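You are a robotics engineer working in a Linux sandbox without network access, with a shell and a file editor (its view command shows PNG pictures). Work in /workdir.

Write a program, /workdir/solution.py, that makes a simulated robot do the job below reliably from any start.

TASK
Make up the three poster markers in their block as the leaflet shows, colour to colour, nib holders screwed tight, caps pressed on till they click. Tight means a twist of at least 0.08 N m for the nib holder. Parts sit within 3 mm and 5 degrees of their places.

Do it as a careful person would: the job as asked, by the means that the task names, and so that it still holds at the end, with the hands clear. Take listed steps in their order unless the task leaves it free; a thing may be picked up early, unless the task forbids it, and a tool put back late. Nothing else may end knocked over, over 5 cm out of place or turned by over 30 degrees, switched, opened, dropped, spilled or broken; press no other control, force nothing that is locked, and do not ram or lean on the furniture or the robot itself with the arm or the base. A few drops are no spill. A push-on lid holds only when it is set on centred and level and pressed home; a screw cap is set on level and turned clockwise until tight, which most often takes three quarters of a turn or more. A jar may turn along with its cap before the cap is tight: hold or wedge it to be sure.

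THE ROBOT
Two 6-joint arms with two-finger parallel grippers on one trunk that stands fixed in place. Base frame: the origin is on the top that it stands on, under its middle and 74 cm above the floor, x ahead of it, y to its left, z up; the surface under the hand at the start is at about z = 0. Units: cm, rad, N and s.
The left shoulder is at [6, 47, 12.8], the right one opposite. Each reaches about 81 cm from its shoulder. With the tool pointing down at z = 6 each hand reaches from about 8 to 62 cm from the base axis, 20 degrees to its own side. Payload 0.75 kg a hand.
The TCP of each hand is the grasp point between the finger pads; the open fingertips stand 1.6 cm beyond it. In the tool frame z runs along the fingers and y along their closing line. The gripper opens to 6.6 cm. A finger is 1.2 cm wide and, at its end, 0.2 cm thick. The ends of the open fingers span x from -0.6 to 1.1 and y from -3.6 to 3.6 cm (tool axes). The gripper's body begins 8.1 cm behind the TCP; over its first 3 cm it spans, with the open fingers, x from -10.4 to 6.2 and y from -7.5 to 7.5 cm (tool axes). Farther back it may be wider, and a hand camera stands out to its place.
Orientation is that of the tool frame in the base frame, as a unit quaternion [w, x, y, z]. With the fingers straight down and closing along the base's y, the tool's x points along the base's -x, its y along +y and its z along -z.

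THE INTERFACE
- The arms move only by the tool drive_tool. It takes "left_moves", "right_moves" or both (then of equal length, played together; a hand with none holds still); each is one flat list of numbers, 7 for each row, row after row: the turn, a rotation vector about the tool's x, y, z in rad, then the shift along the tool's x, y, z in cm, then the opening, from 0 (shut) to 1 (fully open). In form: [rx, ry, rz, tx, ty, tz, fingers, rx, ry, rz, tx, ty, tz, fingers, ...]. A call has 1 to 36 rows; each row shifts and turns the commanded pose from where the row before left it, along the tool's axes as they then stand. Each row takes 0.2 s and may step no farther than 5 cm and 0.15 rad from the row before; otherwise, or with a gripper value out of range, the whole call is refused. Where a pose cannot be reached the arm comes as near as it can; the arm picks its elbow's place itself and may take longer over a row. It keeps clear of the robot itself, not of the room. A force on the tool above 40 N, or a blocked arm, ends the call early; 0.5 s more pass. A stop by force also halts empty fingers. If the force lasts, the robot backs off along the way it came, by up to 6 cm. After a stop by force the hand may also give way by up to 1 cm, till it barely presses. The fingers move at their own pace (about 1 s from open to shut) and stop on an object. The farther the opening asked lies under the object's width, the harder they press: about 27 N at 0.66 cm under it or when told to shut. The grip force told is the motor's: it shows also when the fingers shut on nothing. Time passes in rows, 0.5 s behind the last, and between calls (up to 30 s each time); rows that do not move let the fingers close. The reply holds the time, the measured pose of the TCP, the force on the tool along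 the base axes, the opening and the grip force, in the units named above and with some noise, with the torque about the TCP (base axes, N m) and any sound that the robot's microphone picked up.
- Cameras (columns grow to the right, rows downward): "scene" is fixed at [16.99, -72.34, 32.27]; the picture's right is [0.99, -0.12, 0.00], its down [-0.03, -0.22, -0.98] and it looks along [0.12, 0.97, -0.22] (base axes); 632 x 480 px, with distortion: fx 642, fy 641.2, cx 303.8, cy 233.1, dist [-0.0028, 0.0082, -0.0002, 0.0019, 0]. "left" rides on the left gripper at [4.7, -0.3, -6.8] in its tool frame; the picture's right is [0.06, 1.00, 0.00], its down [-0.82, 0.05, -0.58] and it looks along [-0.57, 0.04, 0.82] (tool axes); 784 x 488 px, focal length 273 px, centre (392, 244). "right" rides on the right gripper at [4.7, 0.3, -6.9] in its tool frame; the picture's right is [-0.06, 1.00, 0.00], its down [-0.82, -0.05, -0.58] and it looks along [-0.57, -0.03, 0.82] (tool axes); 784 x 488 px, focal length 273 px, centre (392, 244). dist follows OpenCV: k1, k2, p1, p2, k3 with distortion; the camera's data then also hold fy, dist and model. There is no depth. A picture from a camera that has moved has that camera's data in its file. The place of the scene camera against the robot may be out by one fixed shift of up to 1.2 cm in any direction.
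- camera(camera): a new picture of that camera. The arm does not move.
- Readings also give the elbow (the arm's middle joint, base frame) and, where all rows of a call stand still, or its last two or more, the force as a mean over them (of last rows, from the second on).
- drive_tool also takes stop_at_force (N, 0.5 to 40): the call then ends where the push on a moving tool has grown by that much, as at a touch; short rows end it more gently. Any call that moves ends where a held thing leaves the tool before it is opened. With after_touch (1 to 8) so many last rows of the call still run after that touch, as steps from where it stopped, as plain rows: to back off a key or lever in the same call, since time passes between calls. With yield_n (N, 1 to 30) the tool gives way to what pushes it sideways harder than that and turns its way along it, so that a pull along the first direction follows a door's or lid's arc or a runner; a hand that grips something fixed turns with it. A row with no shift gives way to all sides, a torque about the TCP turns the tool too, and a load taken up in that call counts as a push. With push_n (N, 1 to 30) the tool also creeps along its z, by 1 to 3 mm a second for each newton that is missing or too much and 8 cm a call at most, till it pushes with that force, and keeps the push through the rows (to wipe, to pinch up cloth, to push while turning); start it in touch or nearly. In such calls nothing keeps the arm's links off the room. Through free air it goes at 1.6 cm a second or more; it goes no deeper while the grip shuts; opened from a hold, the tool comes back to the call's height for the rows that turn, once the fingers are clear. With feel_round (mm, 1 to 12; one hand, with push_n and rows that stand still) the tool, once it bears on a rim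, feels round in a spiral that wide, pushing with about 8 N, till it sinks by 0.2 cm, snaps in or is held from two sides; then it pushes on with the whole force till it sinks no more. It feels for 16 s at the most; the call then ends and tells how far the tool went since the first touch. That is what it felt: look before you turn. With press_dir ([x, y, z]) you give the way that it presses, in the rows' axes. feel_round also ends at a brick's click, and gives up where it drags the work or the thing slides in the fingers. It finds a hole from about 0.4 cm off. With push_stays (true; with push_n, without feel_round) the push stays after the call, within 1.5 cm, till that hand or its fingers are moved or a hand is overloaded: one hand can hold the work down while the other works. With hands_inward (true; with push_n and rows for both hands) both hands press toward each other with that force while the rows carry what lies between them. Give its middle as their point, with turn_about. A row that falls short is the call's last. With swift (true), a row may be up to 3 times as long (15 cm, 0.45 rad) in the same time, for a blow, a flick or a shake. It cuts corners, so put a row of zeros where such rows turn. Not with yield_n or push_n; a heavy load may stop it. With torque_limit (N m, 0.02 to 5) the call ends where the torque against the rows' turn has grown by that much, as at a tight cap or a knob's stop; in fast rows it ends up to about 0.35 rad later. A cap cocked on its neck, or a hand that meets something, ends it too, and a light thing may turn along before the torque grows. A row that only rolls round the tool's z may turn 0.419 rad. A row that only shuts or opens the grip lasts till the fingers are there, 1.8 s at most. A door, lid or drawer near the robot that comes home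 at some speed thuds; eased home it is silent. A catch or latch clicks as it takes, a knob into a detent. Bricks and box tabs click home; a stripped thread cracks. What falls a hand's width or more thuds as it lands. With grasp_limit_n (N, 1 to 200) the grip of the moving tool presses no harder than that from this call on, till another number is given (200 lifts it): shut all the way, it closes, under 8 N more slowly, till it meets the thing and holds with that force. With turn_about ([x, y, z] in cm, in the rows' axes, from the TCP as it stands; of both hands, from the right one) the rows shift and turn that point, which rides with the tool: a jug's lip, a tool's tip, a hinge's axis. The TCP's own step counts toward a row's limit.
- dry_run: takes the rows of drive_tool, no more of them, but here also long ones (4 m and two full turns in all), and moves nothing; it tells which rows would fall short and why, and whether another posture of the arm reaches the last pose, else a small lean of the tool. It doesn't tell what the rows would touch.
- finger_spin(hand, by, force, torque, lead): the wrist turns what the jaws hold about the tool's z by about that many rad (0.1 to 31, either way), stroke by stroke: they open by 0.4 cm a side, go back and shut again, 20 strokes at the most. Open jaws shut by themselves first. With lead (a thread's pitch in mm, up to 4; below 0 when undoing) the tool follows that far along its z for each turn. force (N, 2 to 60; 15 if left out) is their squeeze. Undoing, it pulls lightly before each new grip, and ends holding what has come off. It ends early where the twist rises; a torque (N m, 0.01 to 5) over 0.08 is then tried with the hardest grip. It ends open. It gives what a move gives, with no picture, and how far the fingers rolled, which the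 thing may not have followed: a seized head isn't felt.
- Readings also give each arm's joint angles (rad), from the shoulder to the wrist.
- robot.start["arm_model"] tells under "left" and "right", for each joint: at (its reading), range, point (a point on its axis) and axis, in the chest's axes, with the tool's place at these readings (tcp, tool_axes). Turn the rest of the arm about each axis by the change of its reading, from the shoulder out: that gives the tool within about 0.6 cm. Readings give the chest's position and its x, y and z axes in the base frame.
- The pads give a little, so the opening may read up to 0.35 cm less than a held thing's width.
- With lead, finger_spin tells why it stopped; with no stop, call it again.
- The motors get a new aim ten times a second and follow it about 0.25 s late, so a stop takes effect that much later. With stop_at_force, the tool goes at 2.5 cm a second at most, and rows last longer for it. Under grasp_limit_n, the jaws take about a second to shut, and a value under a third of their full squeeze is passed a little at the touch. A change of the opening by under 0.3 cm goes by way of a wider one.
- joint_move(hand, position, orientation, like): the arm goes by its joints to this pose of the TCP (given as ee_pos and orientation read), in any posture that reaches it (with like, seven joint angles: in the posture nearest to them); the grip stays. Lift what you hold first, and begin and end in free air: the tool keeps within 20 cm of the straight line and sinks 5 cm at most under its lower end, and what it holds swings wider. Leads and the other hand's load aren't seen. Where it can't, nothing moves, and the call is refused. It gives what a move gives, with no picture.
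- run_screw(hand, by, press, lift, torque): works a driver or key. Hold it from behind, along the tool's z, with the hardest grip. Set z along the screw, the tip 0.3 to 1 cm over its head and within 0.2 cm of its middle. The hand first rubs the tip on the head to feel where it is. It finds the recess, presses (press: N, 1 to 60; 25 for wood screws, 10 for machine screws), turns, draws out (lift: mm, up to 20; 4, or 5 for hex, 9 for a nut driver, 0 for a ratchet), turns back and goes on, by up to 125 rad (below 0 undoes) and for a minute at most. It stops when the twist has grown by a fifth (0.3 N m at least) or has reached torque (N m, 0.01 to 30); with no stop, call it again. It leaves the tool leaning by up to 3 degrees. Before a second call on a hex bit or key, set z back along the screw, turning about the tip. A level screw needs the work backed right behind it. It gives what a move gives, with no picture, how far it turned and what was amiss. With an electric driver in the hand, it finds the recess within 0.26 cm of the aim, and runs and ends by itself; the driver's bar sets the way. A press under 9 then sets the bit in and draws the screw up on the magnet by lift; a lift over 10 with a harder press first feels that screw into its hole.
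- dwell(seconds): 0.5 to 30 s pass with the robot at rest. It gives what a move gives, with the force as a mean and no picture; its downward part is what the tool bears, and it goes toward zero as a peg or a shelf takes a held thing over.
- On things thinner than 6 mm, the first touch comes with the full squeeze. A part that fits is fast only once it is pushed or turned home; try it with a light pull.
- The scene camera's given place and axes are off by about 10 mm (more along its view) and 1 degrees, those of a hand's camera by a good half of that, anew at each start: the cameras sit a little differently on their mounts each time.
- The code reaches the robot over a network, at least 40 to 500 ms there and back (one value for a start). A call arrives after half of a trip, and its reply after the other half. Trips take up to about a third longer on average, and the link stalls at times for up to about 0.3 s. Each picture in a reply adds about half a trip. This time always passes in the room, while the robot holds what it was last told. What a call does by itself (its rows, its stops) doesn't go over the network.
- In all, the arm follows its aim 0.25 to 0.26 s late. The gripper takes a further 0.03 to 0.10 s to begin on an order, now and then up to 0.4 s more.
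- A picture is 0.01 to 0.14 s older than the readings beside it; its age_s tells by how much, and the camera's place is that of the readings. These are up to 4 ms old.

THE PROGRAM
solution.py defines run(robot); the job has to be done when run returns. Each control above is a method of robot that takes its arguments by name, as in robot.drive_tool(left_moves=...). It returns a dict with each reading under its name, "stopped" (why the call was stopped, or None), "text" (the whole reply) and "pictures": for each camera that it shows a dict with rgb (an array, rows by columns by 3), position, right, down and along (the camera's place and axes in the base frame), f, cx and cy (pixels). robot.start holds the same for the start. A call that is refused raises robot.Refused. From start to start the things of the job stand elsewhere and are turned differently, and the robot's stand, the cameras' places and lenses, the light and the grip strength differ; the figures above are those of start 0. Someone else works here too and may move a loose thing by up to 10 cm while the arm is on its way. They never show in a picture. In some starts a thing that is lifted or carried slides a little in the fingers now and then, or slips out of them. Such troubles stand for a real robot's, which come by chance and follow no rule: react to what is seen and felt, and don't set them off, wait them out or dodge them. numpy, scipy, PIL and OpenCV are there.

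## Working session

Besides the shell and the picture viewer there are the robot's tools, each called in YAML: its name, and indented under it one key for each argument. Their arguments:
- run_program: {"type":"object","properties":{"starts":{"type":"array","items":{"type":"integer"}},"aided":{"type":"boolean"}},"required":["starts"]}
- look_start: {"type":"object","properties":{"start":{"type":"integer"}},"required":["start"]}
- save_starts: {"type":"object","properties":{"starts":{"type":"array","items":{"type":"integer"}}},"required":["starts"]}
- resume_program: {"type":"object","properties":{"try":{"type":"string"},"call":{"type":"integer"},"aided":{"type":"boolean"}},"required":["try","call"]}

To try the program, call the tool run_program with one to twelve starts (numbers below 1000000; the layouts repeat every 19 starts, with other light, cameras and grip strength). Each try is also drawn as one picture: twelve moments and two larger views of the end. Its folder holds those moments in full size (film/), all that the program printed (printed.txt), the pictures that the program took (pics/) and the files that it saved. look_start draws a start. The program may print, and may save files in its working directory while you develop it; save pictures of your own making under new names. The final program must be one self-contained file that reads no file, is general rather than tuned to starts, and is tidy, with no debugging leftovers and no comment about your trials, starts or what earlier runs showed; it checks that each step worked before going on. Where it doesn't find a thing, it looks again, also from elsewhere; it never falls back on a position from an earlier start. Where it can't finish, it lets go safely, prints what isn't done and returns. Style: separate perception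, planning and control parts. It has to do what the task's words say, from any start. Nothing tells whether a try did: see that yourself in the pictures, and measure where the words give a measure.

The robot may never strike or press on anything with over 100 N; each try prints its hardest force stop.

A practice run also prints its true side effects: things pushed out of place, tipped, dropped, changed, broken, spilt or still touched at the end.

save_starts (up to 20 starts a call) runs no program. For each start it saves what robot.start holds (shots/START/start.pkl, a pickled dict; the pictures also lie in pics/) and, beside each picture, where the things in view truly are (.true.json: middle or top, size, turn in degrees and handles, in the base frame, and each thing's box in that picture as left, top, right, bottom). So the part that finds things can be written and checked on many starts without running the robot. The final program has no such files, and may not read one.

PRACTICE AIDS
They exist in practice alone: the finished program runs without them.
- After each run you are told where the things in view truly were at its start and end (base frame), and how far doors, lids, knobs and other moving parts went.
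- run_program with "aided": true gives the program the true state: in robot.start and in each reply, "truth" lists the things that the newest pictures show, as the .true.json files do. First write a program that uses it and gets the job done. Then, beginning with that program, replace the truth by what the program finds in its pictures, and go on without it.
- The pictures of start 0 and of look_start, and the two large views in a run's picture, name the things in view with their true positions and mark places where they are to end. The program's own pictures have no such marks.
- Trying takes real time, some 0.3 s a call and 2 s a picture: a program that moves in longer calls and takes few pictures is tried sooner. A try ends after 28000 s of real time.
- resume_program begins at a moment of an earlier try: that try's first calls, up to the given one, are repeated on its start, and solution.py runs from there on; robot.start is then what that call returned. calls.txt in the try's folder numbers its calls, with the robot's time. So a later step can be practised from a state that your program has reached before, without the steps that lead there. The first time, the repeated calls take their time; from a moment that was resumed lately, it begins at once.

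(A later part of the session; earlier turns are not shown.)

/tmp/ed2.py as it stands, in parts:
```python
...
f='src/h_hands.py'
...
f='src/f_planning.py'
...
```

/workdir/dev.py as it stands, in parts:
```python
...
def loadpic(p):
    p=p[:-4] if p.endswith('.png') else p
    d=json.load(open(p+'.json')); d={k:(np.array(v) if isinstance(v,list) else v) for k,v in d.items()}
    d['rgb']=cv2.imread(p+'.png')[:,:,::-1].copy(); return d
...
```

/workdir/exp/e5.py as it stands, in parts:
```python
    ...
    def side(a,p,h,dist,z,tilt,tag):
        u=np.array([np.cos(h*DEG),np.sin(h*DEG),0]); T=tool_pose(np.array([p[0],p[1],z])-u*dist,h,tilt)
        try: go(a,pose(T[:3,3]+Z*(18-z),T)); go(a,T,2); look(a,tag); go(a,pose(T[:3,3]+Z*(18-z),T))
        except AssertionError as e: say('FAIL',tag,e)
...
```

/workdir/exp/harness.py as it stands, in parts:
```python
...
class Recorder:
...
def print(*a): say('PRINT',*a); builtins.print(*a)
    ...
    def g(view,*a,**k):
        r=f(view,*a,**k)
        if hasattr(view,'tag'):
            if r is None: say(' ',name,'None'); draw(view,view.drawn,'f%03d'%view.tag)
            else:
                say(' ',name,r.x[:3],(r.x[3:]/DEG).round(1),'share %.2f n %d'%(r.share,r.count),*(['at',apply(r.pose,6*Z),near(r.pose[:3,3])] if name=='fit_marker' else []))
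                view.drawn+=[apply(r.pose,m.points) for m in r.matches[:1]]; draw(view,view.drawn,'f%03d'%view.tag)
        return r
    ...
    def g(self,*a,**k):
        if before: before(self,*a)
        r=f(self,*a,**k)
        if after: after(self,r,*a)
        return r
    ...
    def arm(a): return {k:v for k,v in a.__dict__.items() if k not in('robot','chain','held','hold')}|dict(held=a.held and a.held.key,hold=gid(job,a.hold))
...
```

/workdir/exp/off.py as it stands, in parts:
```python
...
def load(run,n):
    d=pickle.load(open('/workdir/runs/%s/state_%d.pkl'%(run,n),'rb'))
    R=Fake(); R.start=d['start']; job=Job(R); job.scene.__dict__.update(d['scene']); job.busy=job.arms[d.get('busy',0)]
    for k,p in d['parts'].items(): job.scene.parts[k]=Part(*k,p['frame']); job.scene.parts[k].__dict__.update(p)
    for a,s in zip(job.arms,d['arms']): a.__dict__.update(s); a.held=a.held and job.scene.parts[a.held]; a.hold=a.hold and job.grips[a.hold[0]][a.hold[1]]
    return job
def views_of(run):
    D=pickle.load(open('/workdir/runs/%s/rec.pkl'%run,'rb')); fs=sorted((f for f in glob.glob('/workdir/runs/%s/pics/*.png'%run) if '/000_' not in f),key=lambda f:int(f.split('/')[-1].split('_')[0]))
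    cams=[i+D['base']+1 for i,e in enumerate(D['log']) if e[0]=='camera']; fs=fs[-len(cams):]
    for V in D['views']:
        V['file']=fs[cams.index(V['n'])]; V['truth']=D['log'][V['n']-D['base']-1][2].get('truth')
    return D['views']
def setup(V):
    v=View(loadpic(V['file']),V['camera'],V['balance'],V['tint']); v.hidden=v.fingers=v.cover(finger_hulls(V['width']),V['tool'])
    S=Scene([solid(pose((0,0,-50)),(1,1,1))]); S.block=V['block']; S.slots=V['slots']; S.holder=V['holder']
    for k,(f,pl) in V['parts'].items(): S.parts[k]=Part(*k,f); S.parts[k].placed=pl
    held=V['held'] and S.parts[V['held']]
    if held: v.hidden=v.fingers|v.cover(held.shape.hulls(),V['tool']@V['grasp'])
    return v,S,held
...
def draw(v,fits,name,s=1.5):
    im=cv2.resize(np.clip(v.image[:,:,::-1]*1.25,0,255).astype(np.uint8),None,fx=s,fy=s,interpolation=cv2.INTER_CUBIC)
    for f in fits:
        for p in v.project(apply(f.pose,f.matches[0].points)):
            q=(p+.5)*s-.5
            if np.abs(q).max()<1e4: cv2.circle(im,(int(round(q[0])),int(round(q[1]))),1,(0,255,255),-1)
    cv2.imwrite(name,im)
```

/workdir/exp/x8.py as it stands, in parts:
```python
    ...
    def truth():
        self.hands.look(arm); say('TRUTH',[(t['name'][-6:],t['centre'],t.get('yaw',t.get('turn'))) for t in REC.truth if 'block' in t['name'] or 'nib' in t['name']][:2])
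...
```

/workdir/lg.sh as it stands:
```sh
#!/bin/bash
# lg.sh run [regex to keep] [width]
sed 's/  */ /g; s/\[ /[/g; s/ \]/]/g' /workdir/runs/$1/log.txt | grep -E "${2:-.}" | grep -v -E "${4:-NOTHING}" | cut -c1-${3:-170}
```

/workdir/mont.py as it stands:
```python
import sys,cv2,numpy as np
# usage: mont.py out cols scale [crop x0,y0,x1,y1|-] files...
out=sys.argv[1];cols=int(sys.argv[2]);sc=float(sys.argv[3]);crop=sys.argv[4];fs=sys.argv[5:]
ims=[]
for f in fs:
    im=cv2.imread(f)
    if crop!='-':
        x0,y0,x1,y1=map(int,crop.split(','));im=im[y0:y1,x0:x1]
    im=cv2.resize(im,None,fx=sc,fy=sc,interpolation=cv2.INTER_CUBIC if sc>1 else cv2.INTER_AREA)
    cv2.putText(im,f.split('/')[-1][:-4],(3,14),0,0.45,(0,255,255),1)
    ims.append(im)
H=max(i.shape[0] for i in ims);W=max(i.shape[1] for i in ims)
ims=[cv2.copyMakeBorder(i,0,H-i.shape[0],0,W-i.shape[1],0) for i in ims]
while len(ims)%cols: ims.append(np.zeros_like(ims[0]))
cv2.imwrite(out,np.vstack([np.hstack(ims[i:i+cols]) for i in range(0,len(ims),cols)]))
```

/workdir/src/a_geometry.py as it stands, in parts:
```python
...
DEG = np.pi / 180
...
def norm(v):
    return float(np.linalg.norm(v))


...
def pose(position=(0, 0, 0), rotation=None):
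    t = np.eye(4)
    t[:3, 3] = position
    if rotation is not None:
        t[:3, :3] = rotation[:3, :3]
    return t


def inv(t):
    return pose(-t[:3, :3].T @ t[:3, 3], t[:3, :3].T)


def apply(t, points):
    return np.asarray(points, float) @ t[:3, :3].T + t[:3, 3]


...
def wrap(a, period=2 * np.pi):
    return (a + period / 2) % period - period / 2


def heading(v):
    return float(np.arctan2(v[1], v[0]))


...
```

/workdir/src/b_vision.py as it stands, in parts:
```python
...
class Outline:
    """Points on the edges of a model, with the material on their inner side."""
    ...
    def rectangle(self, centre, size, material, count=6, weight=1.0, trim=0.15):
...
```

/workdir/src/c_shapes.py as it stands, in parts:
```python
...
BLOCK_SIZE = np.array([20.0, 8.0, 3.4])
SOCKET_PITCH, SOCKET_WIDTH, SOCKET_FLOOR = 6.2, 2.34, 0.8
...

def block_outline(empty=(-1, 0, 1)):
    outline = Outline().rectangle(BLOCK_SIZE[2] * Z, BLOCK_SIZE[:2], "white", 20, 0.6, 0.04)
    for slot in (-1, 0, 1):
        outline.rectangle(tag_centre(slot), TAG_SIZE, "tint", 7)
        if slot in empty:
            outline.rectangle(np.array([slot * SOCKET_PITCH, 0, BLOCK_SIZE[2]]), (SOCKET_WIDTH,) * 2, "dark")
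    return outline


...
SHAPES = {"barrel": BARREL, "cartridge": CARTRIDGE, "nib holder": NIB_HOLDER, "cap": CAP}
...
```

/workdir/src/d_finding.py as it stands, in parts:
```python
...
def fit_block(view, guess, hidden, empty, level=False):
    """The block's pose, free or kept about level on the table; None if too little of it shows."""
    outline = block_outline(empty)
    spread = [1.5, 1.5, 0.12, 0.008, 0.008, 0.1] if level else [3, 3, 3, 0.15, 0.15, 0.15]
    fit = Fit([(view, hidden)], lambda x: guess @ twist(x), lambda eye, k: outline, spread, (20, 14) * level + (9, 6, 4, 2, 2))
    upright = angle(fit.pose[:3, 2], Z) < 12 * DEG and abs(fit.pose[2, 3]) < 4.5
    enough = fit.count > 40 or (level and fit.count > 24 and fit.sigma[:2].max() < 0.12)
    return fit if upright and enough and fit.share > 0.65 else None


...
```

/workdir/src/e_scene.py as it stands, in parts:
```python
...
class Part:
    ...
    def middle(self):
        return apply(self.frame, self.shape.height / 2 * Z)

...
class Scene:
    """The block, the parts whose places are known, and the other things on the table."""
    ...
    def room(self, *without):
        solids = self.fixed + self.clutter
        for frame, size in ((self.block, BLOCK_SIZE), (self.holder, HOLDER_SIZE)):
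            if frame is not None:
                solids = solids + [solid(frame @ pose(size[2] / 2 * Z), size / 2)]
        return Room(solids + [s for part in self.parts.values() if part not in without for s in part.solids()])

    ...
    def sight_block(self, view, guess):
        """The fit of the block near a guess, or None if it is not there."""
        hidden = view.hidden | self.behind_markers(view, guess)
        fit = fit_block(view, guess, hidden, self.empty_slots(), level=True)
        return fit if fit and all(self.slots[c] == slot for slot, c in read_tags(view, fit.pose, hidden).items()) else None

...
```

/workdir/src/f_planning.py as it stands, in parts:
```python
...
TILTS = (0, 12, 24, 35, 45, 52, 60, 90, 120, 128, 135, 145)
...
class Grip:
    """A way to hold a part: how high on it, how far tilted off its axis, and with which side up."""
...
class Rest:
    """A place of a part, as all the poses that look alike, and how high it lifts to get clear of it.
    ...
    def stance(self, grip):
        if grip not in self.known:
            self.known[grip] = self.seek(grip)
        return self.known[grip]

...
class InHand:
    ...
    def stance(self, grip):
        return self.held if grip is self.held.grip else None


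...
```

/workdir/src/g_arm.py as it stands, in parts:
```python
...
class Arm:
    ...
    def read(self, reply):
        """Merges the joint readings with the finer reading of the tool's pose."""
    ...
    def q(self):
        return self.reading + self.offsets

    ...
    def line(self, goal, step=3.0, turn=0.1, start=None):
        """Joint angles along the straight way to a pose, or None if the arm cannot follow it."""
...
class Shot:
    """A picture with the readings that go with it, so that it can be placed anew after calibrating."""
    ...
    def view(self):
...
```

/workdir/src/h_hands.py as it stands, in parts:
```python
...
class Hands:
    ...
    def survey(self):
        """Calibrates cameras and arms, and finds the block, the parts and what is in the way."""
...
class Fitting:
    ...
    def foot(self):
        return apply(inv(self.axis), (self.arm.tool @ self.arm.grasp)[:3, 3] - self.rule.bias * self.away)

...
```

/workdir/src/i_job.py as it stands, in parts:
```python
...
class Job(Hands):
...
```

```bash
cd /workdir; ./lg.sh 048_start44 "." 200 "travel|SNAP|TRUTH" | sed -n '/PLAN blue cartridge/,$p' | head -24; cat > /tmp/d4.py <<'E'
from exp.off import *
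for run,n,key in (('048_start39',505,('nib holder','blue')),('048_start38',496,('nib holder','blue')),('048_start42',461,('nib holder','green'))):
    job=load(run,n); S=job.scene; p=S.parts[key]; room=S.room(p)
    print(run,p.middle,p.frame[:3,2],[(str(q),q.middle.round(1)) for q in S.parts.values() if q is not p and norm((q.middle-p.middle)[:2])<8 and q.kind in('barrel','cap')])
    R=Rest(p.kind,p.frame,room)
    for h in (1.0,1.8,2.6,3.5,4.5):
        print(h,[(g.arm.side[0],g.tilt,'f'*g.flipped,round(s.cost,1)) for a in job.arms for t in TILTS for f in (False,True) for g in [Grip(a,p.kind,h,t,f)] for s in [R.stance(g)] if s])
E
./py /tmp/d4.py
```

```text
[125 266s 367] PLAN blue cartridge [39.96 -14.12 6.35] r35/6.0 cost 2.6 1s
[128 280s 378] fit_loose [0.06 0.26 -0.33] [0.8 0.2 0.5] share 0.81 n 58
[128 280s 378] paint blue cartridge 0.97 0.78
[129 282s 380] slide r [39.84 -15.49 9.05] err [-0.04 -0. -0.12] [-0.2 0.4 0.1] F [-2.5 -1.2 0.4] w 3.51 q2 1.89
[130 283s 381] slide r [39.98 -14.2 7.28] err [-0.04 -0.03 0.] [-0.2 -0. -0.3] F [-2. -1.6 1.9] w 3.51 q2 1.89
[131 284s 383] shut 1.11 31.3
[132 287s 386] slide r [39.92 -14.11 12.09] err [-0.12 -0.06 -0.79] [-0.4 0.9 0.1] F [1.1 1.1 -2.5] w 1.11 q2 1.82
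[132 287s 386] DROP blue cartridge at [39.75 -13.68 4.29] share 0.00
[134 289s 389] shut 1.11 31.0
[136 295s 400] fit_held [0.41 -0.01 0.07] [0.3 0.1 -0.1] share 0.39 n 41
[136 295s 400] fit_held [0.43 0.02 -0.29] [1. 3.8 -0.5] share 0.34 n 31
[136 295s 400] fit_held [0.39 -0.01 0.09] [0.3 0.9 -0.1] share 0.34 n 35
[136 295s 400] fit_held [0.51 -0.05 0.46] [0.2 -5.4 1.] share 0.40 n 45
[136 295s 400] fit_held [0.34 -0. -0.34] [0.7 2.4 -0.3] share 0.26 n 27
[136 295s 400] fit_held [0.41 -0.01 0.07] [0.3 0.1 -0.1] share 0.39 n 41
[136 295s 400] fit_held [0.72 -0.04 0.68] [0.2 -5.4 1.] share 0.44 n 50
[136 295s 400] fit_held [0.6 0. -0.2] [1. -3.5 -0.3] share 0.37 n 35
[136 295s 401] fit_held [0.19 -0.01 -0.24] [0.3 0.4 -0.] share 0.41 n 44
[136 295s 401] fit_held [0.57 -0.03 0.41] [0.3 -7.6 0.5] share 0.52 n 58
[136 295s 401] fit_held [0.48 0.03 -0.57] [1. 0.6 -0.5] share 0.37 n 33
[136 295s 401] fit_held [0.42 -0. 0.14] [0.3 2.5 -0.2] share 0.64 n 56
[136 295s 401] fit_held [0.58 -0.04 0.38] [0.2 -7.6 0.8] share 0.59 n 54
[136 295s 401] fit_held [0.67 0.07 -0.33] [1.3 4.4 -0.9] share 0.67 n 61
[136 295s 401] fit_held [0.16 -0.02 -0.01] [0.1 4.7 0.3] share 0.82 n 60
048_start39 [18.628 -8.427  1.197] [-0.538  0.843  0.002] [('blue cap', array([22.2, -8.9,  1.6]))]
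1.0 []
1.8 []
2.6 [('l', 35, 'f', np.float64(4.9)), ('l', 45, '', np.float64(4.7)), ('l', 45, 'f', np.float64(4.8)), ('l', 52, '', np.float64(3.8)), ('l', 52, 'f', np.float64(4.3)), ('l', 60, '', np.float64(3.1)), ('l', 60, 'f', np.float64(3.5)), ('r', 35, 'f', np.float64(4.4)), ('r', 45, '', np.float64(3.5)), ('r', 45, 'f', np.float64(3.7)), ('r', 52, '', np.float64(2.9)), ('r', 52, 'f', np.float64(3.7)), ('r', 60, '', np.float64(2.9)), ('r', 60, 'f', np.float64(3.6)), ('r', 90, '', np.float64(3.6))]
3.5 [('l', 45, '', np.float64(2.8)), ('l', 45, 'f', np.float64(1.9)), ('l', 52, '', np.float64(1.2)), ('l', 52, 'f', np.float64(1.5)), ('l', 60, '', np.float64(0.6)), ('l', 60, 'f', np.float64(0.8)), ('l', 90, '', np.float64(0.5)), ('l', 90, 'f', np.float64(1.3)), ('r', 45, '', np.float64(1.6)), ('r', 45, 'f', np.float64(0.8)), ('r', 52, '', np.float64(0.3)), ('r', 52, 'f', np.float64(0.8)), ('r', 60, '', np.float64(0.3)), ('r', 60, 'f', np.float64(0.8)), ('r', 90, '', np.float64(0.4)), ('r', 90, 'f', np.float64(1.4)), ('r', 120, '', np.float64(4.6))]
4.5 [('l', 45, 'f', np.float64(3.6)), ('l', 52, '', np.float64(1.6)), ('l', 52, 'f', np.float64(1.2)), ('l', 60, '', np.float64(0.4)), ('l', 60, 'f', np.float64(0.5)), ('l', 90, '', np.float64(0.1)), ('l', 90, 'f', np.float64(0.3)), ('r', 45, 'f', np.float64(2.7)), ('r', 52, '', np.float64(0.6)), ('r', 52, 'f', np.float64(0.5)), ('r', 60, '', np.float64(0.1)), ('r', 60, 'f', np.float64(0.5)), ('r', 90, '', np.float64(0.0)), ('r', 90, 'f', np.float64(0.4)), ('r', 120, '', np.float64(2.0)), ('r', 128, '', np.float64(5.5))]
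048_start38 [28.256  9.189  6.05 ] [0.001 0.003 1.   ] [('red barrel', array([30.8,  7.7,  5.9])), ('blue barrel', array([24.9,  9.5,  5.9]))]
1.0 []
1.8 []
2.6 []
3.5 [('l', 12, '', np.float64(9.5))]
4.5 [('l', 0, '', np.float64(3.0)), ('l', 0, 'f', np.float64(3.3)), ('l', 12, '', np.float64(8.7)), ('l', 12, 'f', np.float64(3.5))]
048_start42 [27.932 -2.817  4.598] [-0.693  0.721 -0.   ] [('red barrel', array([25.2, -2.2,  5.9])), ('blue barrel', array([27.1, -8.1,  5.9]))]
1.0 []
1.8 []
2.6 []
3.5 []
4.5 []
```

```bash
cd /workdir; for s in 38 40; do ./lg.sh 048_start$s "." 150 "SNAP|TRUTH|SEARCH|slide" | grep -B9 "PRINT Setback: the place" | grep -v "^--"; done; ./lg.sh 048_start39 "." 170 "SNAP|TRUTH|SEARCH|travel" | grep -B4 -E "PRINT Setback: the (green cartridge is not|left arm)"
```

```text
[173 346s 448] shut 1.13 20.7
[175 351s 455] travel r err [0.12 0.02 -0.2]
[176 351s 458] fit_held [0.08 -0.01 -0.03] [-0.1 1. 0.1] share 0.96 n 93
[176 351s 458] fit_block None
[176 351s 458] fit_marker [-0.38 -1.21 0.01] [-0. 0.3 -2.] share 0.25 n 23 at [18.86 9.5 6.01] barrel[18.8, 11.0, 5.9] t0
[177 355s 462] travel r err [0.05 0.02 0.14]
[178 355s 464] fit_held [0.02 0. -0.03] [0. -0.1 -0.] share 1.00 n 97
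[178 355s 464] fit_block None
[178 355s 464] fit_marker [0.74 -1.17 0.02] [0. 0. -0.6] share 0.18 n 10 at [17.74 9.78 6.02] barrel[18.8, 11.0, 5.9] t0
[178 355s 464] PRINT Setback: the place for the green cartridge is not where it was.
[179 341s 450] shut 1.14 21.3
[181 347s 457] travel l err [-0.1 0.09 -0.11]
[182 347s 458] fit_held [-0.09 0.01 0.1] [0.2 2.9 -0.1] share 0.98 n 95
[182 347s 458] fit_block None
[182 347s 458] fit_marker [-0.13 -0.34 0.01] [-0. 0. 0.] share 0.04 n 4 at [31.53 -2.02 6.01] barrel[32.3, -0.9, 5.9] t0
[183 350s 462] travel l err [-0.03 0.06 0.45]
[184 350s 463] fit_held [-0.01 -0.01 0.01] [0.1 0.1 0.] share 0.90 n 88
[184 350s 463] fit_block None
[184 350s 464] fit_marker [0.61 -0.46 -0.01] [0. -0. -0.1] share 0.03 n 2 at [31.16 -1.36 5.99] barrel[32.3, -0.9, 5.9] t0 tridge[32.3, 0.6, 18.6] t3
[184 350s 464] PRINT Setback: the place for the red cartridge is not where it was.
[417 781s 1058] shut 2.28 21.1
[419 786s 1064] travel l err [0.04 0.02 -0.38]
[420 786s 1065] fit_held [0.03 -0.01 -0.01] [-0.2 -0.6 -0.] share 0.93 n 74
[420 786s 1065] fit_block None
[420 786s 1066] fit_marker [-0.44 -0.33 0.01] [-0. 0. -0.] share 0.04 n 3 at [31.61 -2.3 6.01] barrel[32.1, -0.9, 5.9] t0 tridge[32.1, -0.9, 7.0] t0
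[421 789s 1069] travel l err [-0.03 -0.1 0.37]
[422 789s 1071] fit_held [-0. -0. 0.] [-0. 0. -0.] share 0.93 n 74
[422 789s 1071] fit_block None
[422 789s 1071] fit_marker [1.21 -0.3 -0.02] [0.1 -0. -0.3] share 0.10 n 8 at [30.56 -1.02 5.98] barrel[32.1, -0.9, 5.9] t0 tridge[32.1, -0.9, 7.0] t0
[422 789s 1071] PRINT Setback: the place for the red nib holder is not where it was.
[167 379s 476] PRINT Setback: the green cartridge slipped out of the fingers.
[181 410s 516] PLAN green cartridge [37.83 -7.18 9.58] r24/10.7 cost 0.2 1s
[184 422s 527] fit_loose [1.93 0.32 0.2] [0.3 1.2 -1.3] share 0.08 n 7
[184 422s 527] paint green cartridge 0.29 1.00
[184 422s 527] PRINT Setback: the green cartridge is not where it was.
[209 482s 606] PLAN green cartridge [37.88 -7.19 9.69] r24/9.0 cost 0.7 1s
[212 496s 618] fit_loose [0.46 -0.25 0.12] [0.1 0.6 -1.] share 0.08 n 7
[212 496s 618] paint green cartridge 0.24 1.00
[212 496s 618] PRINT Setback: the green cartridge is not where it was.
--
[239 566s 705] fit_loose [0.02 -0.63 -0.2] [5. -3.2 14.] share 0.80 n 74
[239 566s 705] paint green cartridge 0.88 1.00
[240 569s 707] slide l [37.17 -7.58 15.79] err [0.03 0.04 0.1] [0.4 0.1 0.] F [-4.8 10.7 -2.6] w 3.51 q2 0.44
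[243 574s 710] slide l [37.69 -8.16 13.73] err [0.07 -0.02 -1.62] [1. 0.4 0.1] F [8.8 -17.5 1.4] w 3.51 q2 0.50
[243 574s 710] PRINT Setback: the left arm does not reach.
--
[258 611s 747] fit_loose [0.3 -0.52 -0.57] [3.2 -0.2 7.1] share 0.83 n 73
[258 611s 747] paint green cartridge 0.97 0.96
[259 614s 748] slide l [37.26 -7.95 15.09] err [0.16 0.23 0.07] [0.3 0.4 0.3] F [-2.5 6.2 -0.7] w 3.48 q2 0.84
[262 619s 752] slide l [37.94 -8.75 13.16] err [-0.05 0.09 -1.02] [1.1 0.1 -0.] F [2.6 -4. -0.5] w 3.48 q2 0.82
[262 619s 752] PRINT Setback: the left arm does not reach.
```

```bash
cd /workdir; cat > /tmp/d5.py <<'E'
from exp.off import *
for s in (38,39,40,41,42,44):
    run='048_start%d'%s; D=pickle.load(open('/workdir/runs/%s/rec.pkl'%run,'rb'))
    tb=[(i+1,t) for i,e in enumerate(D['log']) if e[0]=='camera' for t in e[2].get('truth') or [] if t['name']=='marker block']
    ns=sorted(int(f.split('_')[-1][:-4]) for f in glob.glob('/workdir/runs/%s/state_*.pkl'%run)); out=[]
    for n in ns:
        B=pickle.load(open('/workdir/runs/%s/state_%d.pkl'%(run,n),'rb'))['scene']['block']; t=min(tb,key=lambda x:abs(x[0]-n))[1]
        out.append('%d:%.1f,%.1f,%.0f'%(n,*(B[:2,3]-t['centre'][:2]),wrap(heading(B[:3,0])-t['yaw']*DEG)/DEG))
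    print(s,' '.join(out))
E
./py /tmp/d5.py; ./lg.sh 048_start40 "SEARCH" 40 | tr '\n' ' '; ./lg.sh 048_start38 "SEARCH" 40 | tr '\n' ' '
```

```text
38 26:0.1,0.2,0 46:0.0,0.1,0 54:0.0,0.1,0 68:0.0,0.2,0 85:0.0,0.1,0 124:-0.1,-0.2,1 145:-0.1,-0.2,1 154:-0.1,-0.2,1 167:-0.7,-2.6,-0 178:-0.7,-2.6,-0 201:0.2,0.3,0 215:-0.0,0.1,-0 281:-0.0,0.1,-0 284:-0.0,0.1,-0 298:0.1,0.2,-0 321:0.1,0.2,-1 367:0.1,0.2,-1 388:0.1,0.1,-0 436:0.1,0.0,1 447:0.1,0.0,1 460:0.1,0.2,0 472:0.2,0.1,-0 484:0.2,0.1,-0 496:0.1,0.1,-0 508:0.1,0.1,-0
39 26:-0.1,0.1,-0 35:-0.1,0.1,-0 49:-0.1,-0.0,-0 69:-0.1,-0.0,-0 89:-0.3,-0.0,-0 107:-0.1,-0.1,-1 126:-0.1,0.1,-0 157:-0.1,0.1,-0 167:-0.1,0.1,-0 181:-0.0,-0.0,-0 184:-0.0,-0.0,-0 209:-0.0,0.2,-0 212:-0.0,0.2,-0 237:-0.0,0.1,-0 243:-0.0,0.1,-0 256:0.0,-0.1,-0 262:0.0,-0.1,-0 276:-0.0,-0.0,-0 298:-0.1,0.1,-1 323:-0.1,0.0,-0 373:-0.1,0.0,-0 382:-0.1,0.0,-0 396:-0.0,-0.0,-0 419:-0.1,0.1,-0 468:-0.1,0.1,-0 481:-0.1,-0.0,-1 493:-0.0,-0.0,-0 505:-0.0,-0.0,-0 517:-0.0,-0.1,-0
40 26:0.3,0.4,1 37:0.3,0.4,1 51:0.4,0.3,1 69:0.3,0.3,0 88:0.3,0.3,1 107:0.3,0.3,1 129:0.3,0.3,1 149:0.3,0.3,1 158:0.3,0.3,1 171:-1.2,-1.3,1 184:-1.2,-1.3,1 196:0.3,0.4,1 217:0.3,0.4,1 240:0.4,0.4,1 294:0.4,0.3,2 317:0.4,0.3,2 368:0.5,0.3,2 381:0.5,0.3,2 395:-1.1,-1.4,1 422:-1.1,-1.4,1 434:0.2,0.3,1 450:0.4,0.3,1 508:0.4,0.4,2 519:0.4,0.4,2 544:0.3,0.3,2 595:0.3,0.3,2 615:0.4,0.4,2
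41 26:0.7,-0.1,0 61:0.5,-0.1,-0 80:0.4,-0.0,-0 91:0.4,-0.0,-0 103:0.6,-0.1,0 130:0.6,0.0,0 161:0.6,0.0,0 172:0.6,0.0,0 197:0.7,-0.1,0 219:0.7,-0.1,0 222:0.7,-0.1,0 236:0.8,-0.2,0 273:0.8,-0.2,0 283:0.8,-0.2,0 307:0.7,-0.1,0 328:0.7,-0.1,0 372:0.7,-0.1,0 395:0.6,-0.1,-0 447:0.6,-0.1,-0 470:0.7,0.1,1 517:0.7,0.1,1 534:0.7,-0.1,0 545:0.7,-0.1,0 558:0.7,-0.0,-0 578:0.6,-0.1,-0
42 26:0.4,-0.2,-0 63:0.3,-0.0,1 73:0.3,-0.0,1 87:0.4,-0.1,0 123:0.3,-0.0,1 146:0.6,-0.2,1 156:0.6,-0.2,1 170:0.4,-0.0,0 190:0.4,-0.0,0 217:0.5,-0.1,0 237:0.5,-0.1,0 246:0.5,-0.1,0 260:0.5,-0.0,0 284:0.5,-0.2,1 340:0.5,-0.2,1 363:0.4,-0.1,0 424:0.3,-0.1,0 437:0.4,-0.1,0 449:0.4,-0.1,0 461:0.4,-0.1,0 473:0.4,-0.1,0
44 26:-0.4,-0.1,0 36:-0.4,-0.1,0 50:-0.4,-0.1,0 61:6.8,-0.8,14 73:-0.4,-0.0,0 87:-0.5,0.1,0 106:-0.3,0.1,1 125:-0.3,0.0,0 136:-0.3,0.0,0 159:-0.5,-0.1,0 182:-0.5,-0.1,0 205:-0.5,-0.1,0 228:-0.5,-0.1,0 251:-0.5,-0.1,0
[41 83s 118] SEARCH [('barrel', 'red')] [51 104s 146] SEARCHED [] [('blue barrel [161 302s 406] SEARCH [('cartridge', 're [171 321s 430] SEARCHED [] [('green nib  [186 354s 468] SEARCH [] [196 373s 501] SEARCHED [] [('green nib  [384 704s 971] SEARCH [('nib holder', 'r [395 729s 1000] SEARCHED [] [('green cap [424 792s 1074] SEARCH [] [434 812s 1110] SEARCHED [] [('green cap [523 977s 1350] SEARCH [('cap', 'green') [544 1021s 1400] SEARCHED [] [('blue cap [58 116s 158] SEARCH [('barrel', 'blue') [68 136s 187] SEARCHED [] [('green cap', [157 313s 408] SEARCH [('cartridge', 'bl [167 332s 435] SEARCHED [] [('green cap' [180 358s 468] SEARCH [] [201 402s 543] SEARCHED [] [('green cap' [288 565s 753] SEARCH [('nib holder', 'r [298 586s 780] SEARCHED [] [('green cap' [450 841s 1126] SEARCH [('nib holder', ' [460 860s 1148] SEARCHED [] [('green cap [462 865s 1155] SEARCH [] [472 886s 1181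] SEARCHED [] [('green cap [474 891s 1187] SEARCH [] [484 912s 1214] SEARCHED [] [('green cap [486 917s 1219] SEARCH [] [496 938s 1245] SEARCHED [] [('green cap [498 943s 1252] SEARCH [] [508 964s 1276] SEARCHED [] [('green cap 
```

```bash
cd /workdir; cat >> exp/off.py <<'E'
def search_views(run,a,b,job):
    D=pickle.load(open('/workdir/runs/%s/rec.pkl'%run,'rb')); fs=sorted((f for f in glob.glob('/workdir/runs/%s/pics/*.png'%run) if '/000_' not in f),key=lambda f:int(f.split('/')[-1].split('_')[0]))
    cams=[i+1 for i,e in enumerate(D['log']) if e[0]=='camera']; fs=fs[-len(cams):]; out=[]
    for n,f in zip(cams,fs):
        if a<n+D['base']<=b:
            side=D['log'][n-1][1]['camera']; arm=job.arms[side=='right']; arm.read([e[2] for e in D['log'][:n] if e[0]!='camera'][-1])
            out.append(Shot(arm,loadpic(f)).view())
    return out
E
cat > /tmp/d6.py <<'E'
from exp.off import *
k=0
for run,n,a,b in (('048_start40',158,161,171),('048_start38',154,157,167),('048_start40',381,384,395)):
    job=load(run,n); S=job.scene; vs=search_views(run,a,b,job)
    for v in vs:
        f=S.sight_block(v,S.block)
        if f:
            print(run,f.x.round(2),'%.2f %d'%(f.share,f.count),v.camera[:3,3].round())
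            if norm(f.x[:2])>1: draw(v,[f],'/tmp/b%d.png'%k,1); k+=1
E
./py /tmp/d6.py; ./py mont.py view/c.png 2 1 - /tmp/b[0-1].png
```

```text
048_start40 [-0.28  2.22  0.1  -0.   -0.01 -0.01] 0.76 31 [ 17. -23.  32.]
048_start38 [-0.04  2.42 -0.05 -0.    0.   -0.02] 0.66 29 [ 17. -23.  32.]
048_start40 [-0.21  2.33  0.1  -0.   -0.01 -0.02] 0.72 29 [ 17. -23.  32.]
```

View /workdir/view/c.png

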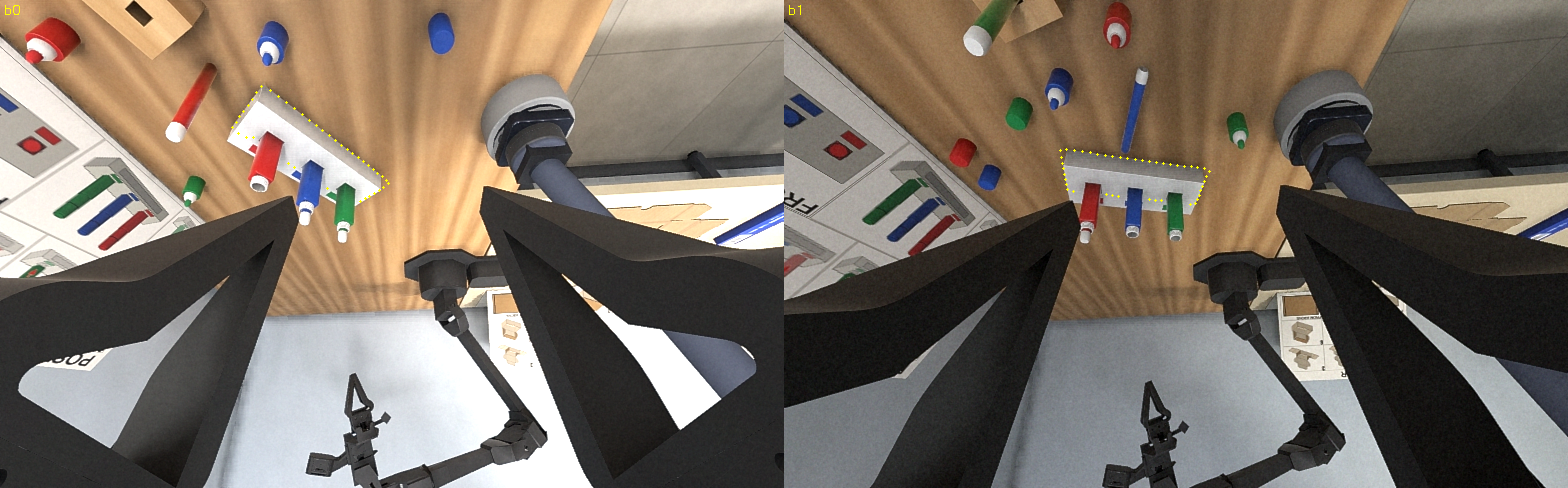

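```bash
cd /workdir; cat > /tmp/ed2.py <<'E'
from exp.ed import *
f='src/c_shapes.py'
sub(f,'''def block_outline(empty=(-1, 0, 1)):
    outline = Outline().rectangle(BLOCK_SIZE[2] * Z, BLOCK_SIZE[:2], "white", 20, 0.6, 0.04)
''','''def block_outline(eye, empty):
    """The tags, the empty sockets and the rim of the block; a side that faces the eye ends at its foot."""
    outline = Outline()
    for out, along in ((X, Y), (-X, Y), (Y, X), (-Y, X)):
        facing, half = (eye - out * BLOCK_SIZE / 2) @ out > 0, along * BLOCK_SIZE / 2
        middle = out * BLOCK_SIZE / 2 + (not facing) * BLOCK_SIZE[2] * Z
        outline.line(middle - half, middle + half, -Z if facing else out, "white", round(2 * norm(half)), 0.3 if facing else 0.6, 0.04)
''')
f='src/d_finding.py'
sub(f,'''    outline = block_outline(empty)
''','''    outline = block_outline(apply(inv(guess), view.camera[:3, 3]), empty)
''')
E
./py /tmp/ed2.py; cat > /tmp/d7.py <<'E'
from exp.off import *
import dev
G=Scene.sight_block.__globals__; new=G['block_outline']
def old(eye,empty):
    o=Outline().rectangle(BLOCK_SIZE[2] * Z, BLOCK_SIZE[:2], "white", 20, 0.6, 0.04); o.parts+=new(eye,empty).parts[4:]; return o
for run,n,a,b in (('048_start40',158,161,171),('048_start38',154,157,167),('048_start40',381,384,395),('048_start42',449,451,461),('048_start41',534,536,558)):
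    job=load(run,n); S=job.scene; vs=search_views(run,a,b,job)
    print(run,[(f.x[:2].round(1).tolist(),round(f.share,2),int(f.count)) for v in vs for f in [S.sight_block(v,S.block)] if f])
R=[]
for run in sorted(glob.glob('/workdir/runs/03[78]_*'))[:10]:
    for V in views_of(run.split('/')[-1]):
        if V['held'] and V['tool'][2,3]<25 and norm(V['tool'][:2,3]-V['block'][:2,3])<12:
            v,S,held=setup(V); r=[]
            for fn in (old,new):
                G['block_outline']=fn; r.append(S.sight_block(v,S.block))
            ax=pose(S.slots[held.colour]*SOCKET_PITCH*X+3.4*Z)
            R.append((held.kind,bool(r[0]),bool(r[1]),norm(((r[0].pose@ax)-(r[1].pose@ax))[:2,3]) if all(r) else np.nan,[f and round(f.share,2) for f in r]))
for k in SHAPES:
    r=[x for x in R if x[0]==k]; d=np.array([x[3] for x in r]); print(k,len(r),'old',sum(x[1] for x in r),'new',sum(x[2] for x in r),'lost',sum(x[1] and not x[2] for x in r),np.nanpercentile(d,[50,90,100]))
E
./py /tmp/d7.py
```

```text
048_start40 [([0.3, -0.2], 0.74, 33), ([0.1, -0.3], 0.78, 43)]
048_start38 [([-0.1, -0.7], 0.76, 40), ([-0.1, -0.7], 0.79, 32)]
048_start40 [([0.4, -0.0], 0.69, 29), ([0.1, -0.2], 0.73, 37)]
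048_start42 [([-0.0, 0.0], 0.88, 90)]
048_start41 [([0.1, -0.2], 0.66, 30), ([0.0, -0.1], 0.85, 46)]
barrel 61 old 59 new 59 lost 0 [0.    0.003 0.05 ]
cartridge 62 old 36 new 36 lost 0 [0.002 0.015 0.045]
nib holder 60 old 60 new 57 lost 3 [0.001 0.011 0.051]
cap 65 old 60 new 60 lost 0 [0.002 0.013 0.064]
```

```bash
cd /workdir; ls exp; grep -l "survey()" exp/*.py; ls -d runs/03[5-8]_* | sed 's/runs.//' | tr '\n' ' '
```

```text
base.py
common.py
crops.py
d1.py
d2.py
d3.py
d4.py
d5.py
d6.py
drop.py
e1.py
e2.py
e3.py
e4.py
e5.py
e6.py
e7.py
e8.py
e9.py
ed.py
f1.pkl
f1.py
f1.txt
f2.py
f3.py
f4.py
f5.pkl
f5.py
f6.py
f7.py
f8.py
f9.py
fall.py
fall2.py
h1.py
h2.py
harness.py
m1.py
off.py
p1.py
p2.py
pop.py
r1.py
rec.py
replay43.py
s10.py
s11.py
s12.py
s13.py
s14.py
s3.py
s4.py
s5.py
s6.py
s7.py
s8.py
s9.py
scatter.py
sum.py
t1.py
t2.py
t3.py
t4.py
x1.py
x2.py
x3.py
x4.py
x5.py
x6.py
x7.py
x8.py
z1.py
exp/scatter.py
exp/x1.py
035_start61 035_start62 035_start65 035_start67 036_start76 036_start77 036_start78 036_start82 036_start84 036_start87 037_start106 037_start80 037_start83 037_start85 037_start86 037_start88 037_start89 037_start90 037_start91 037_start92 037_start93 037_start94 038_start100 038_start101 038_start103 038_start105 038_start110 038_start111 038_start95 038_start96 038_start97 038_start98 
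```

```bash
cd /workdir; cat > exp/resurvey.py <<'E'
# replays the recorded first survey of runs through the present code and compares with the truth
from exp.off import *
from exp.fall import NAMES
G=Scene.sight_block.__globals__; new=G['block_outline']
def old(eye,empty):
    o=Outline().rectangle(BLOCK_SIZE[2] * Z, BLOCK_SIZE[:2], "white", 20, 0.6, 0.04); o.parts+=new(eye,empty).parts[4:]; return o
class Replay:
    Refused=KeyError
    def __init__(s,run):
        D=pickle.load(open('/workdir/runs/%s/rec.pkl'%run,'rb')); s.start=D['start']; s.log=D['log']; s.k=0; s.truth={}
        fs=sorted((f for f in glob.glob('/workdir/runs/%s/pics/*.png'%run) if '/000_' not in f),key=lambda f:int(f.split('/')[-1].split('_')[0]))
        s.files=dict(zip([i for i,e in enumerate(s.log) if e[0]=='camera'],fs))
    def drive_tool(s,**k):
        if s.log[s.k][0]=='drive_tool': s.k+=1
        while s.log[s.k][0]=='drive_tool' and s.log[s.k+1][0]=='drive_tool' and False: s.k+=1
        return [e for e in s.log[:s.k] if e[0]=='drive_tool'][-1][2]
    def camera(s,camera):
        assert s.log[s.k][0]=='camera' and s.log[s.k][1]['camera']==camera,(s.k,s.log[s.k][:1])
        for t in s.log[s.k][2].get('truth') or []:
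            if 'centre' in t: s.truth[t['name'],tuple(t['centre'])]=t
        s.k+=1; return dict(pictures={camera:loadpic(s.files[s.k-1])})
for run in sys.argv[1:]:
    out=[]
    for fn in (old,new):
        G['block_outline']=fn; R=Replay(run); job=Job(R)
        try: job.survey()
        except AssertionError as e: out.append('desync %s'%e); continue
        S=job.scene; T=list(R.truth.values()); b=[t for t in T if t['name']=='marker block'][0]
        E=np.array([min((p.middle-t['centre'] for t in T if NAMES.get(t['name'])==p.kind),key=norm)[:2] for p in S.parts.values()])
        out.append('%d parts min %.1f blk %s mean %s rms %.2f'%(len(S.parts),min(p.score for p in S.parts.values()),(S.block[:2,3]-b['centre'][:2]).round(1),E.mean(0).round(1),np.sqrt(E.var(0).sum())))
    print(run,' | '.join(out),flush=True)
E
R1="037_start106 037_start80 037_start83 037_start85 037_start86 037_start88 037_start89 037_start90 037_start91 037_start92"; R2="037_start93 037_start94 038_start100 038_start101 038_start103 038_start95 038_start96 038_start97 038_start98"; (./py exp/resurvey.py $R1 > /tmp/fa.txt 2>&1 & ./py exp/resurvey.py $R2 > /tmp/fb.txt 2>&1; wait); cat /tmp/fa.txt /tmp/fb.txt | sed 's/  */ /g' | cut -c1-170
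```

```text
037_start106 12 parts min 1.2 blk [ 0.2 -0.1] mean [ 0.1 -0.2] rms 0.17 | 12 parts min 1.2 blk [ 0.2 -0.1] mean [ 0.1 -0.2] rms 0.16
037_start80 12 parts min 1.9 blk [ 0.3 -0.2] mean [ 0.4 -0.1] rms 0.15 | 12 parts min 1.9 blk [ 0.4 -0.2] mean [ 0.4 -0. ] rms 0.15
037_start83 12 parts min 1.7 blk [0.3 0. ] mean [0.3 0. ] rms 0.15 | 12 parts min 1.7 blk [0.4 0. ] mean [0.3 0. ] rms 0.15
037_start85 12 parts min 0.9 blk [ 0.4 -0.7] mean [ 0.3 -0.7] rms 0.30 | 12 parts min 0.9 blk [ 0.4 -0.7] mean [ 0.3 -0.7] rms 0.31
037_start86 12 parts min 1.0 blk [0.5 0.1] mean [ 0.3 -0. ] rms 0.38 | 12 parts min 1.0 blk [0.5 0.2] mean [ 0.3 -0. ] rms 0.36
037_start88 12 parts min 0.9 blk [-0.1 0. ] mean [-0.1 0.1] rms 0.24 | 12 parts min 0.9 blk [-0.1 0. ] mean [-0.1 0.1] rms 0.24
037_start89 12 parts min 0.7 blk [-0.1 -0.1] mean [-0.2 -0.1] rms 0.25 | 12 parts min 0.7 blk [-0.1 -0.1] mean [-0.2 -0.1] rms 0.25
037_start90 12 parts min 0.9 blk [0.3 0.2] mean [0. 0.2] rms 0.20 | 12 parts min 0.9 blk [0.3 0.2] mean [0.1 0.2] rms 0.20
037_start91 12 parts min 0.9 blk [-0.1 0. ] mean [0. 0.1] rms 0.28 | 12 parts min 0.9 blk [-0.1 0. ] mean [0. 0.1] rms 0.28
037_start92 12 parts min 1.6 blk [0.1 0. ] mean [ 0.1 -0. ] rms 0.12 | 12 parts min 1.6 blk [0.1 0. ] mean [ 0.2 -0. ] rms 0.13
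037_start93 12 parts min 1.4 blk [-0.6 -0.2] mean [-0.5 -0.1] rms 0.10 | 12 parts min 1.4 blk [-0.5 -0.2] mean [-0.5 -0.1] rms 0.11
037_start94 12 parts min 1.2 blk [0.8 0.1] mean [0.8 0.2] rms 0.19 | 12 parts min 1.2 blk [0.9 0.1] mean [0.8 0.3] rms 0.20
038_start100 12 parts min 0.9 blk [ 0.1 -0. ] mean [ 0.2 -0.2] rms 0.13 | 12 parts min 0.9 blk [ 0.1 -0. ] mean [ 0.2 -0.2] rms 0.14
038_start101 12 parts min 1.1 blk [-0.3 0. ] mean [-0.3 0.1] rms 0.07 | 12 parts min 1.1 blk [-0.2 0.1] mean [-0.2 0.1] rms 0.12
038_start103 12 parts min 0.9 blk [ 0.2 -0.2] mean [ 0.2 -0.2] rms 0.18 | 12 parts min 0.9 blk [ 0.2 -0.2] mean [ 0.2 -0.2] rms 0.18
038_start95 12 parts min 1.4 blk [0.1 0.2] mean [0.1 0.2] rms 0.13 | 12 parts min 1.4 blk [0.1 0.2] mean [0.1 0.2] rms 0.13
038_start96 12 parts min 0.8 blk [-0.1 0.1] mean [-0. 0.1] rms 0.06 | 12 parts min 0.8 blk [-0.1 0.1] mean [-0. 0.1] rms 0.06
038_start97 12 parts min 1.0 blk [0.3 0.4] mean [0.6 0.5] rms 0.49 | 12 parts min 1.0 blk [0.4 0.5] mean [0.6 0.5] rms 0.51
038_start98 12 parts min 0.8 blk [ 0.7 -0.1] mean [ 0.7 -0.1] rms 0.10 | 12 parts min 0.8 blk [ 0.7 -0.1] mean [ 0.7 -0.1] rms 0.10
```

```bash
cd /workdir; ./lg.sh 048_start39 "TRUTH" 3000 | sed -n '2,7p' | grep -o "ink cartridge[^:]*: [0-9]*" | grep "\[3[6-9]" | tr '\n' ' '; ./lg.sh 048_start39 "PLAN green cart" 200; ./py mont.py view/c.png 3 0.5 - runs/048_start39/f184.jpg runs/048_start39/f212.jpg runs/048_start39/f239.jpg; ./lg.sh 048_start41 "TRUTH" 3000 | grep -o "ink cartridge[^:]*: [0-9]*" | sort | uniq -c | sort -n | tail -12;  ./lg.sh 048_start41 "." 170 "SNAP|TRUTH|SEARCH|travel" | grep -B5 -A3 -E "PRINT Setback: the (red cartridge is not|left arm)"
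```

```text
ink cartridge[38.2, -8.1, 8.7]': 18 ink cartridge[38.2, -8.1, 8.7]': 18 ink cartridge[38.2, -8.1, 8.7]': 18 ink cartridge[38.2, -8.1, 8.7]': 18 ink cartridge[38.2, -8.1, 8.7]': 18 ink cartridge[38.2, -8.1, 8.7]': 18 [157 353s 452] PLAN green cartridge [37.9 -6.44 6.35] l24/10.7 cost 0.2 1s
[181 410s 516] PLAN green cartridge [37.83 -7.18 9.58] r24/10.7 cost 0.2 1s
[209 482s 606] PLAN green cartridge [37.88 -7.19 9.69] r24/9.0 cost 0.7 1s
[237 556s 695] PLAN green cartridge [37.88 -7.21 9.67] l24/9.0 cost 0.9 1s
[256 603s 739] PLAN green cartridge [37.9 -7.84 9.47] l35/9.0 cost 1.3 1s
[276 649s 785] PLAN green cartridge [38.2 -8.36 8.9] r24/7.0 cost 1.3 1s
      1 ink cartridge[33.0, 13.1, 7.0]': 0
      1 ink cartridge[39.9, -15.3, 6.4]': 0
      1 ink cartridge[40.8, -10.9, 6.4]': 0
      3 ink cartridge[21.5, 17.5, 7.0]': 0
      3 ink cartridge[31.3, -14.8, 0.6]': 90
      3 ink cartridge[39.0, -19.7, 6.4]': 0
      4 ink cartridge[27.3, 15.3, 7.0]': 0
      5 ink cartridge[33.0, 13.0, 7.0]': 0
[219 463s 638] fit_marker [-0.39 -0.03 -0.13] [0.1 0.1 1.3] share 0.80 n 66 at [27.63 15.34 5.87] block[27.3, 15.3, 1.7] t0 barrel[27.3, 15.3, 5.9] t0 tridge[27.3, 15.3, 
[219 463s 638] presence blue cartridge 0.86
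[219 463s 640] PLAN red cartridge [32.81 -19.35 3.7] r45/6.0 cost 3.0 1s
[222 474s 653] fit_loose [-0.27 -0.36 -0.02] [-2.7 4.2 21.9] share 0.15 n 7
[222 474s 653] paint red cartridge 0.18 0.58
[222 474s 653] PRINT Setback: the red cartridge is not where it was.
[236 505s 693] PLAN red cartridge [32.33 -15.87 2.08] r120/7.0_ > l52/6.0 cost 10.0 4s
[238 515s 703] fit_loose [-0.36 -0.04 0.37] [-9. -12.7 -5.7] share 0.88 n 61
[238 515s 703] paint red cartridge 0.97 0.83
```

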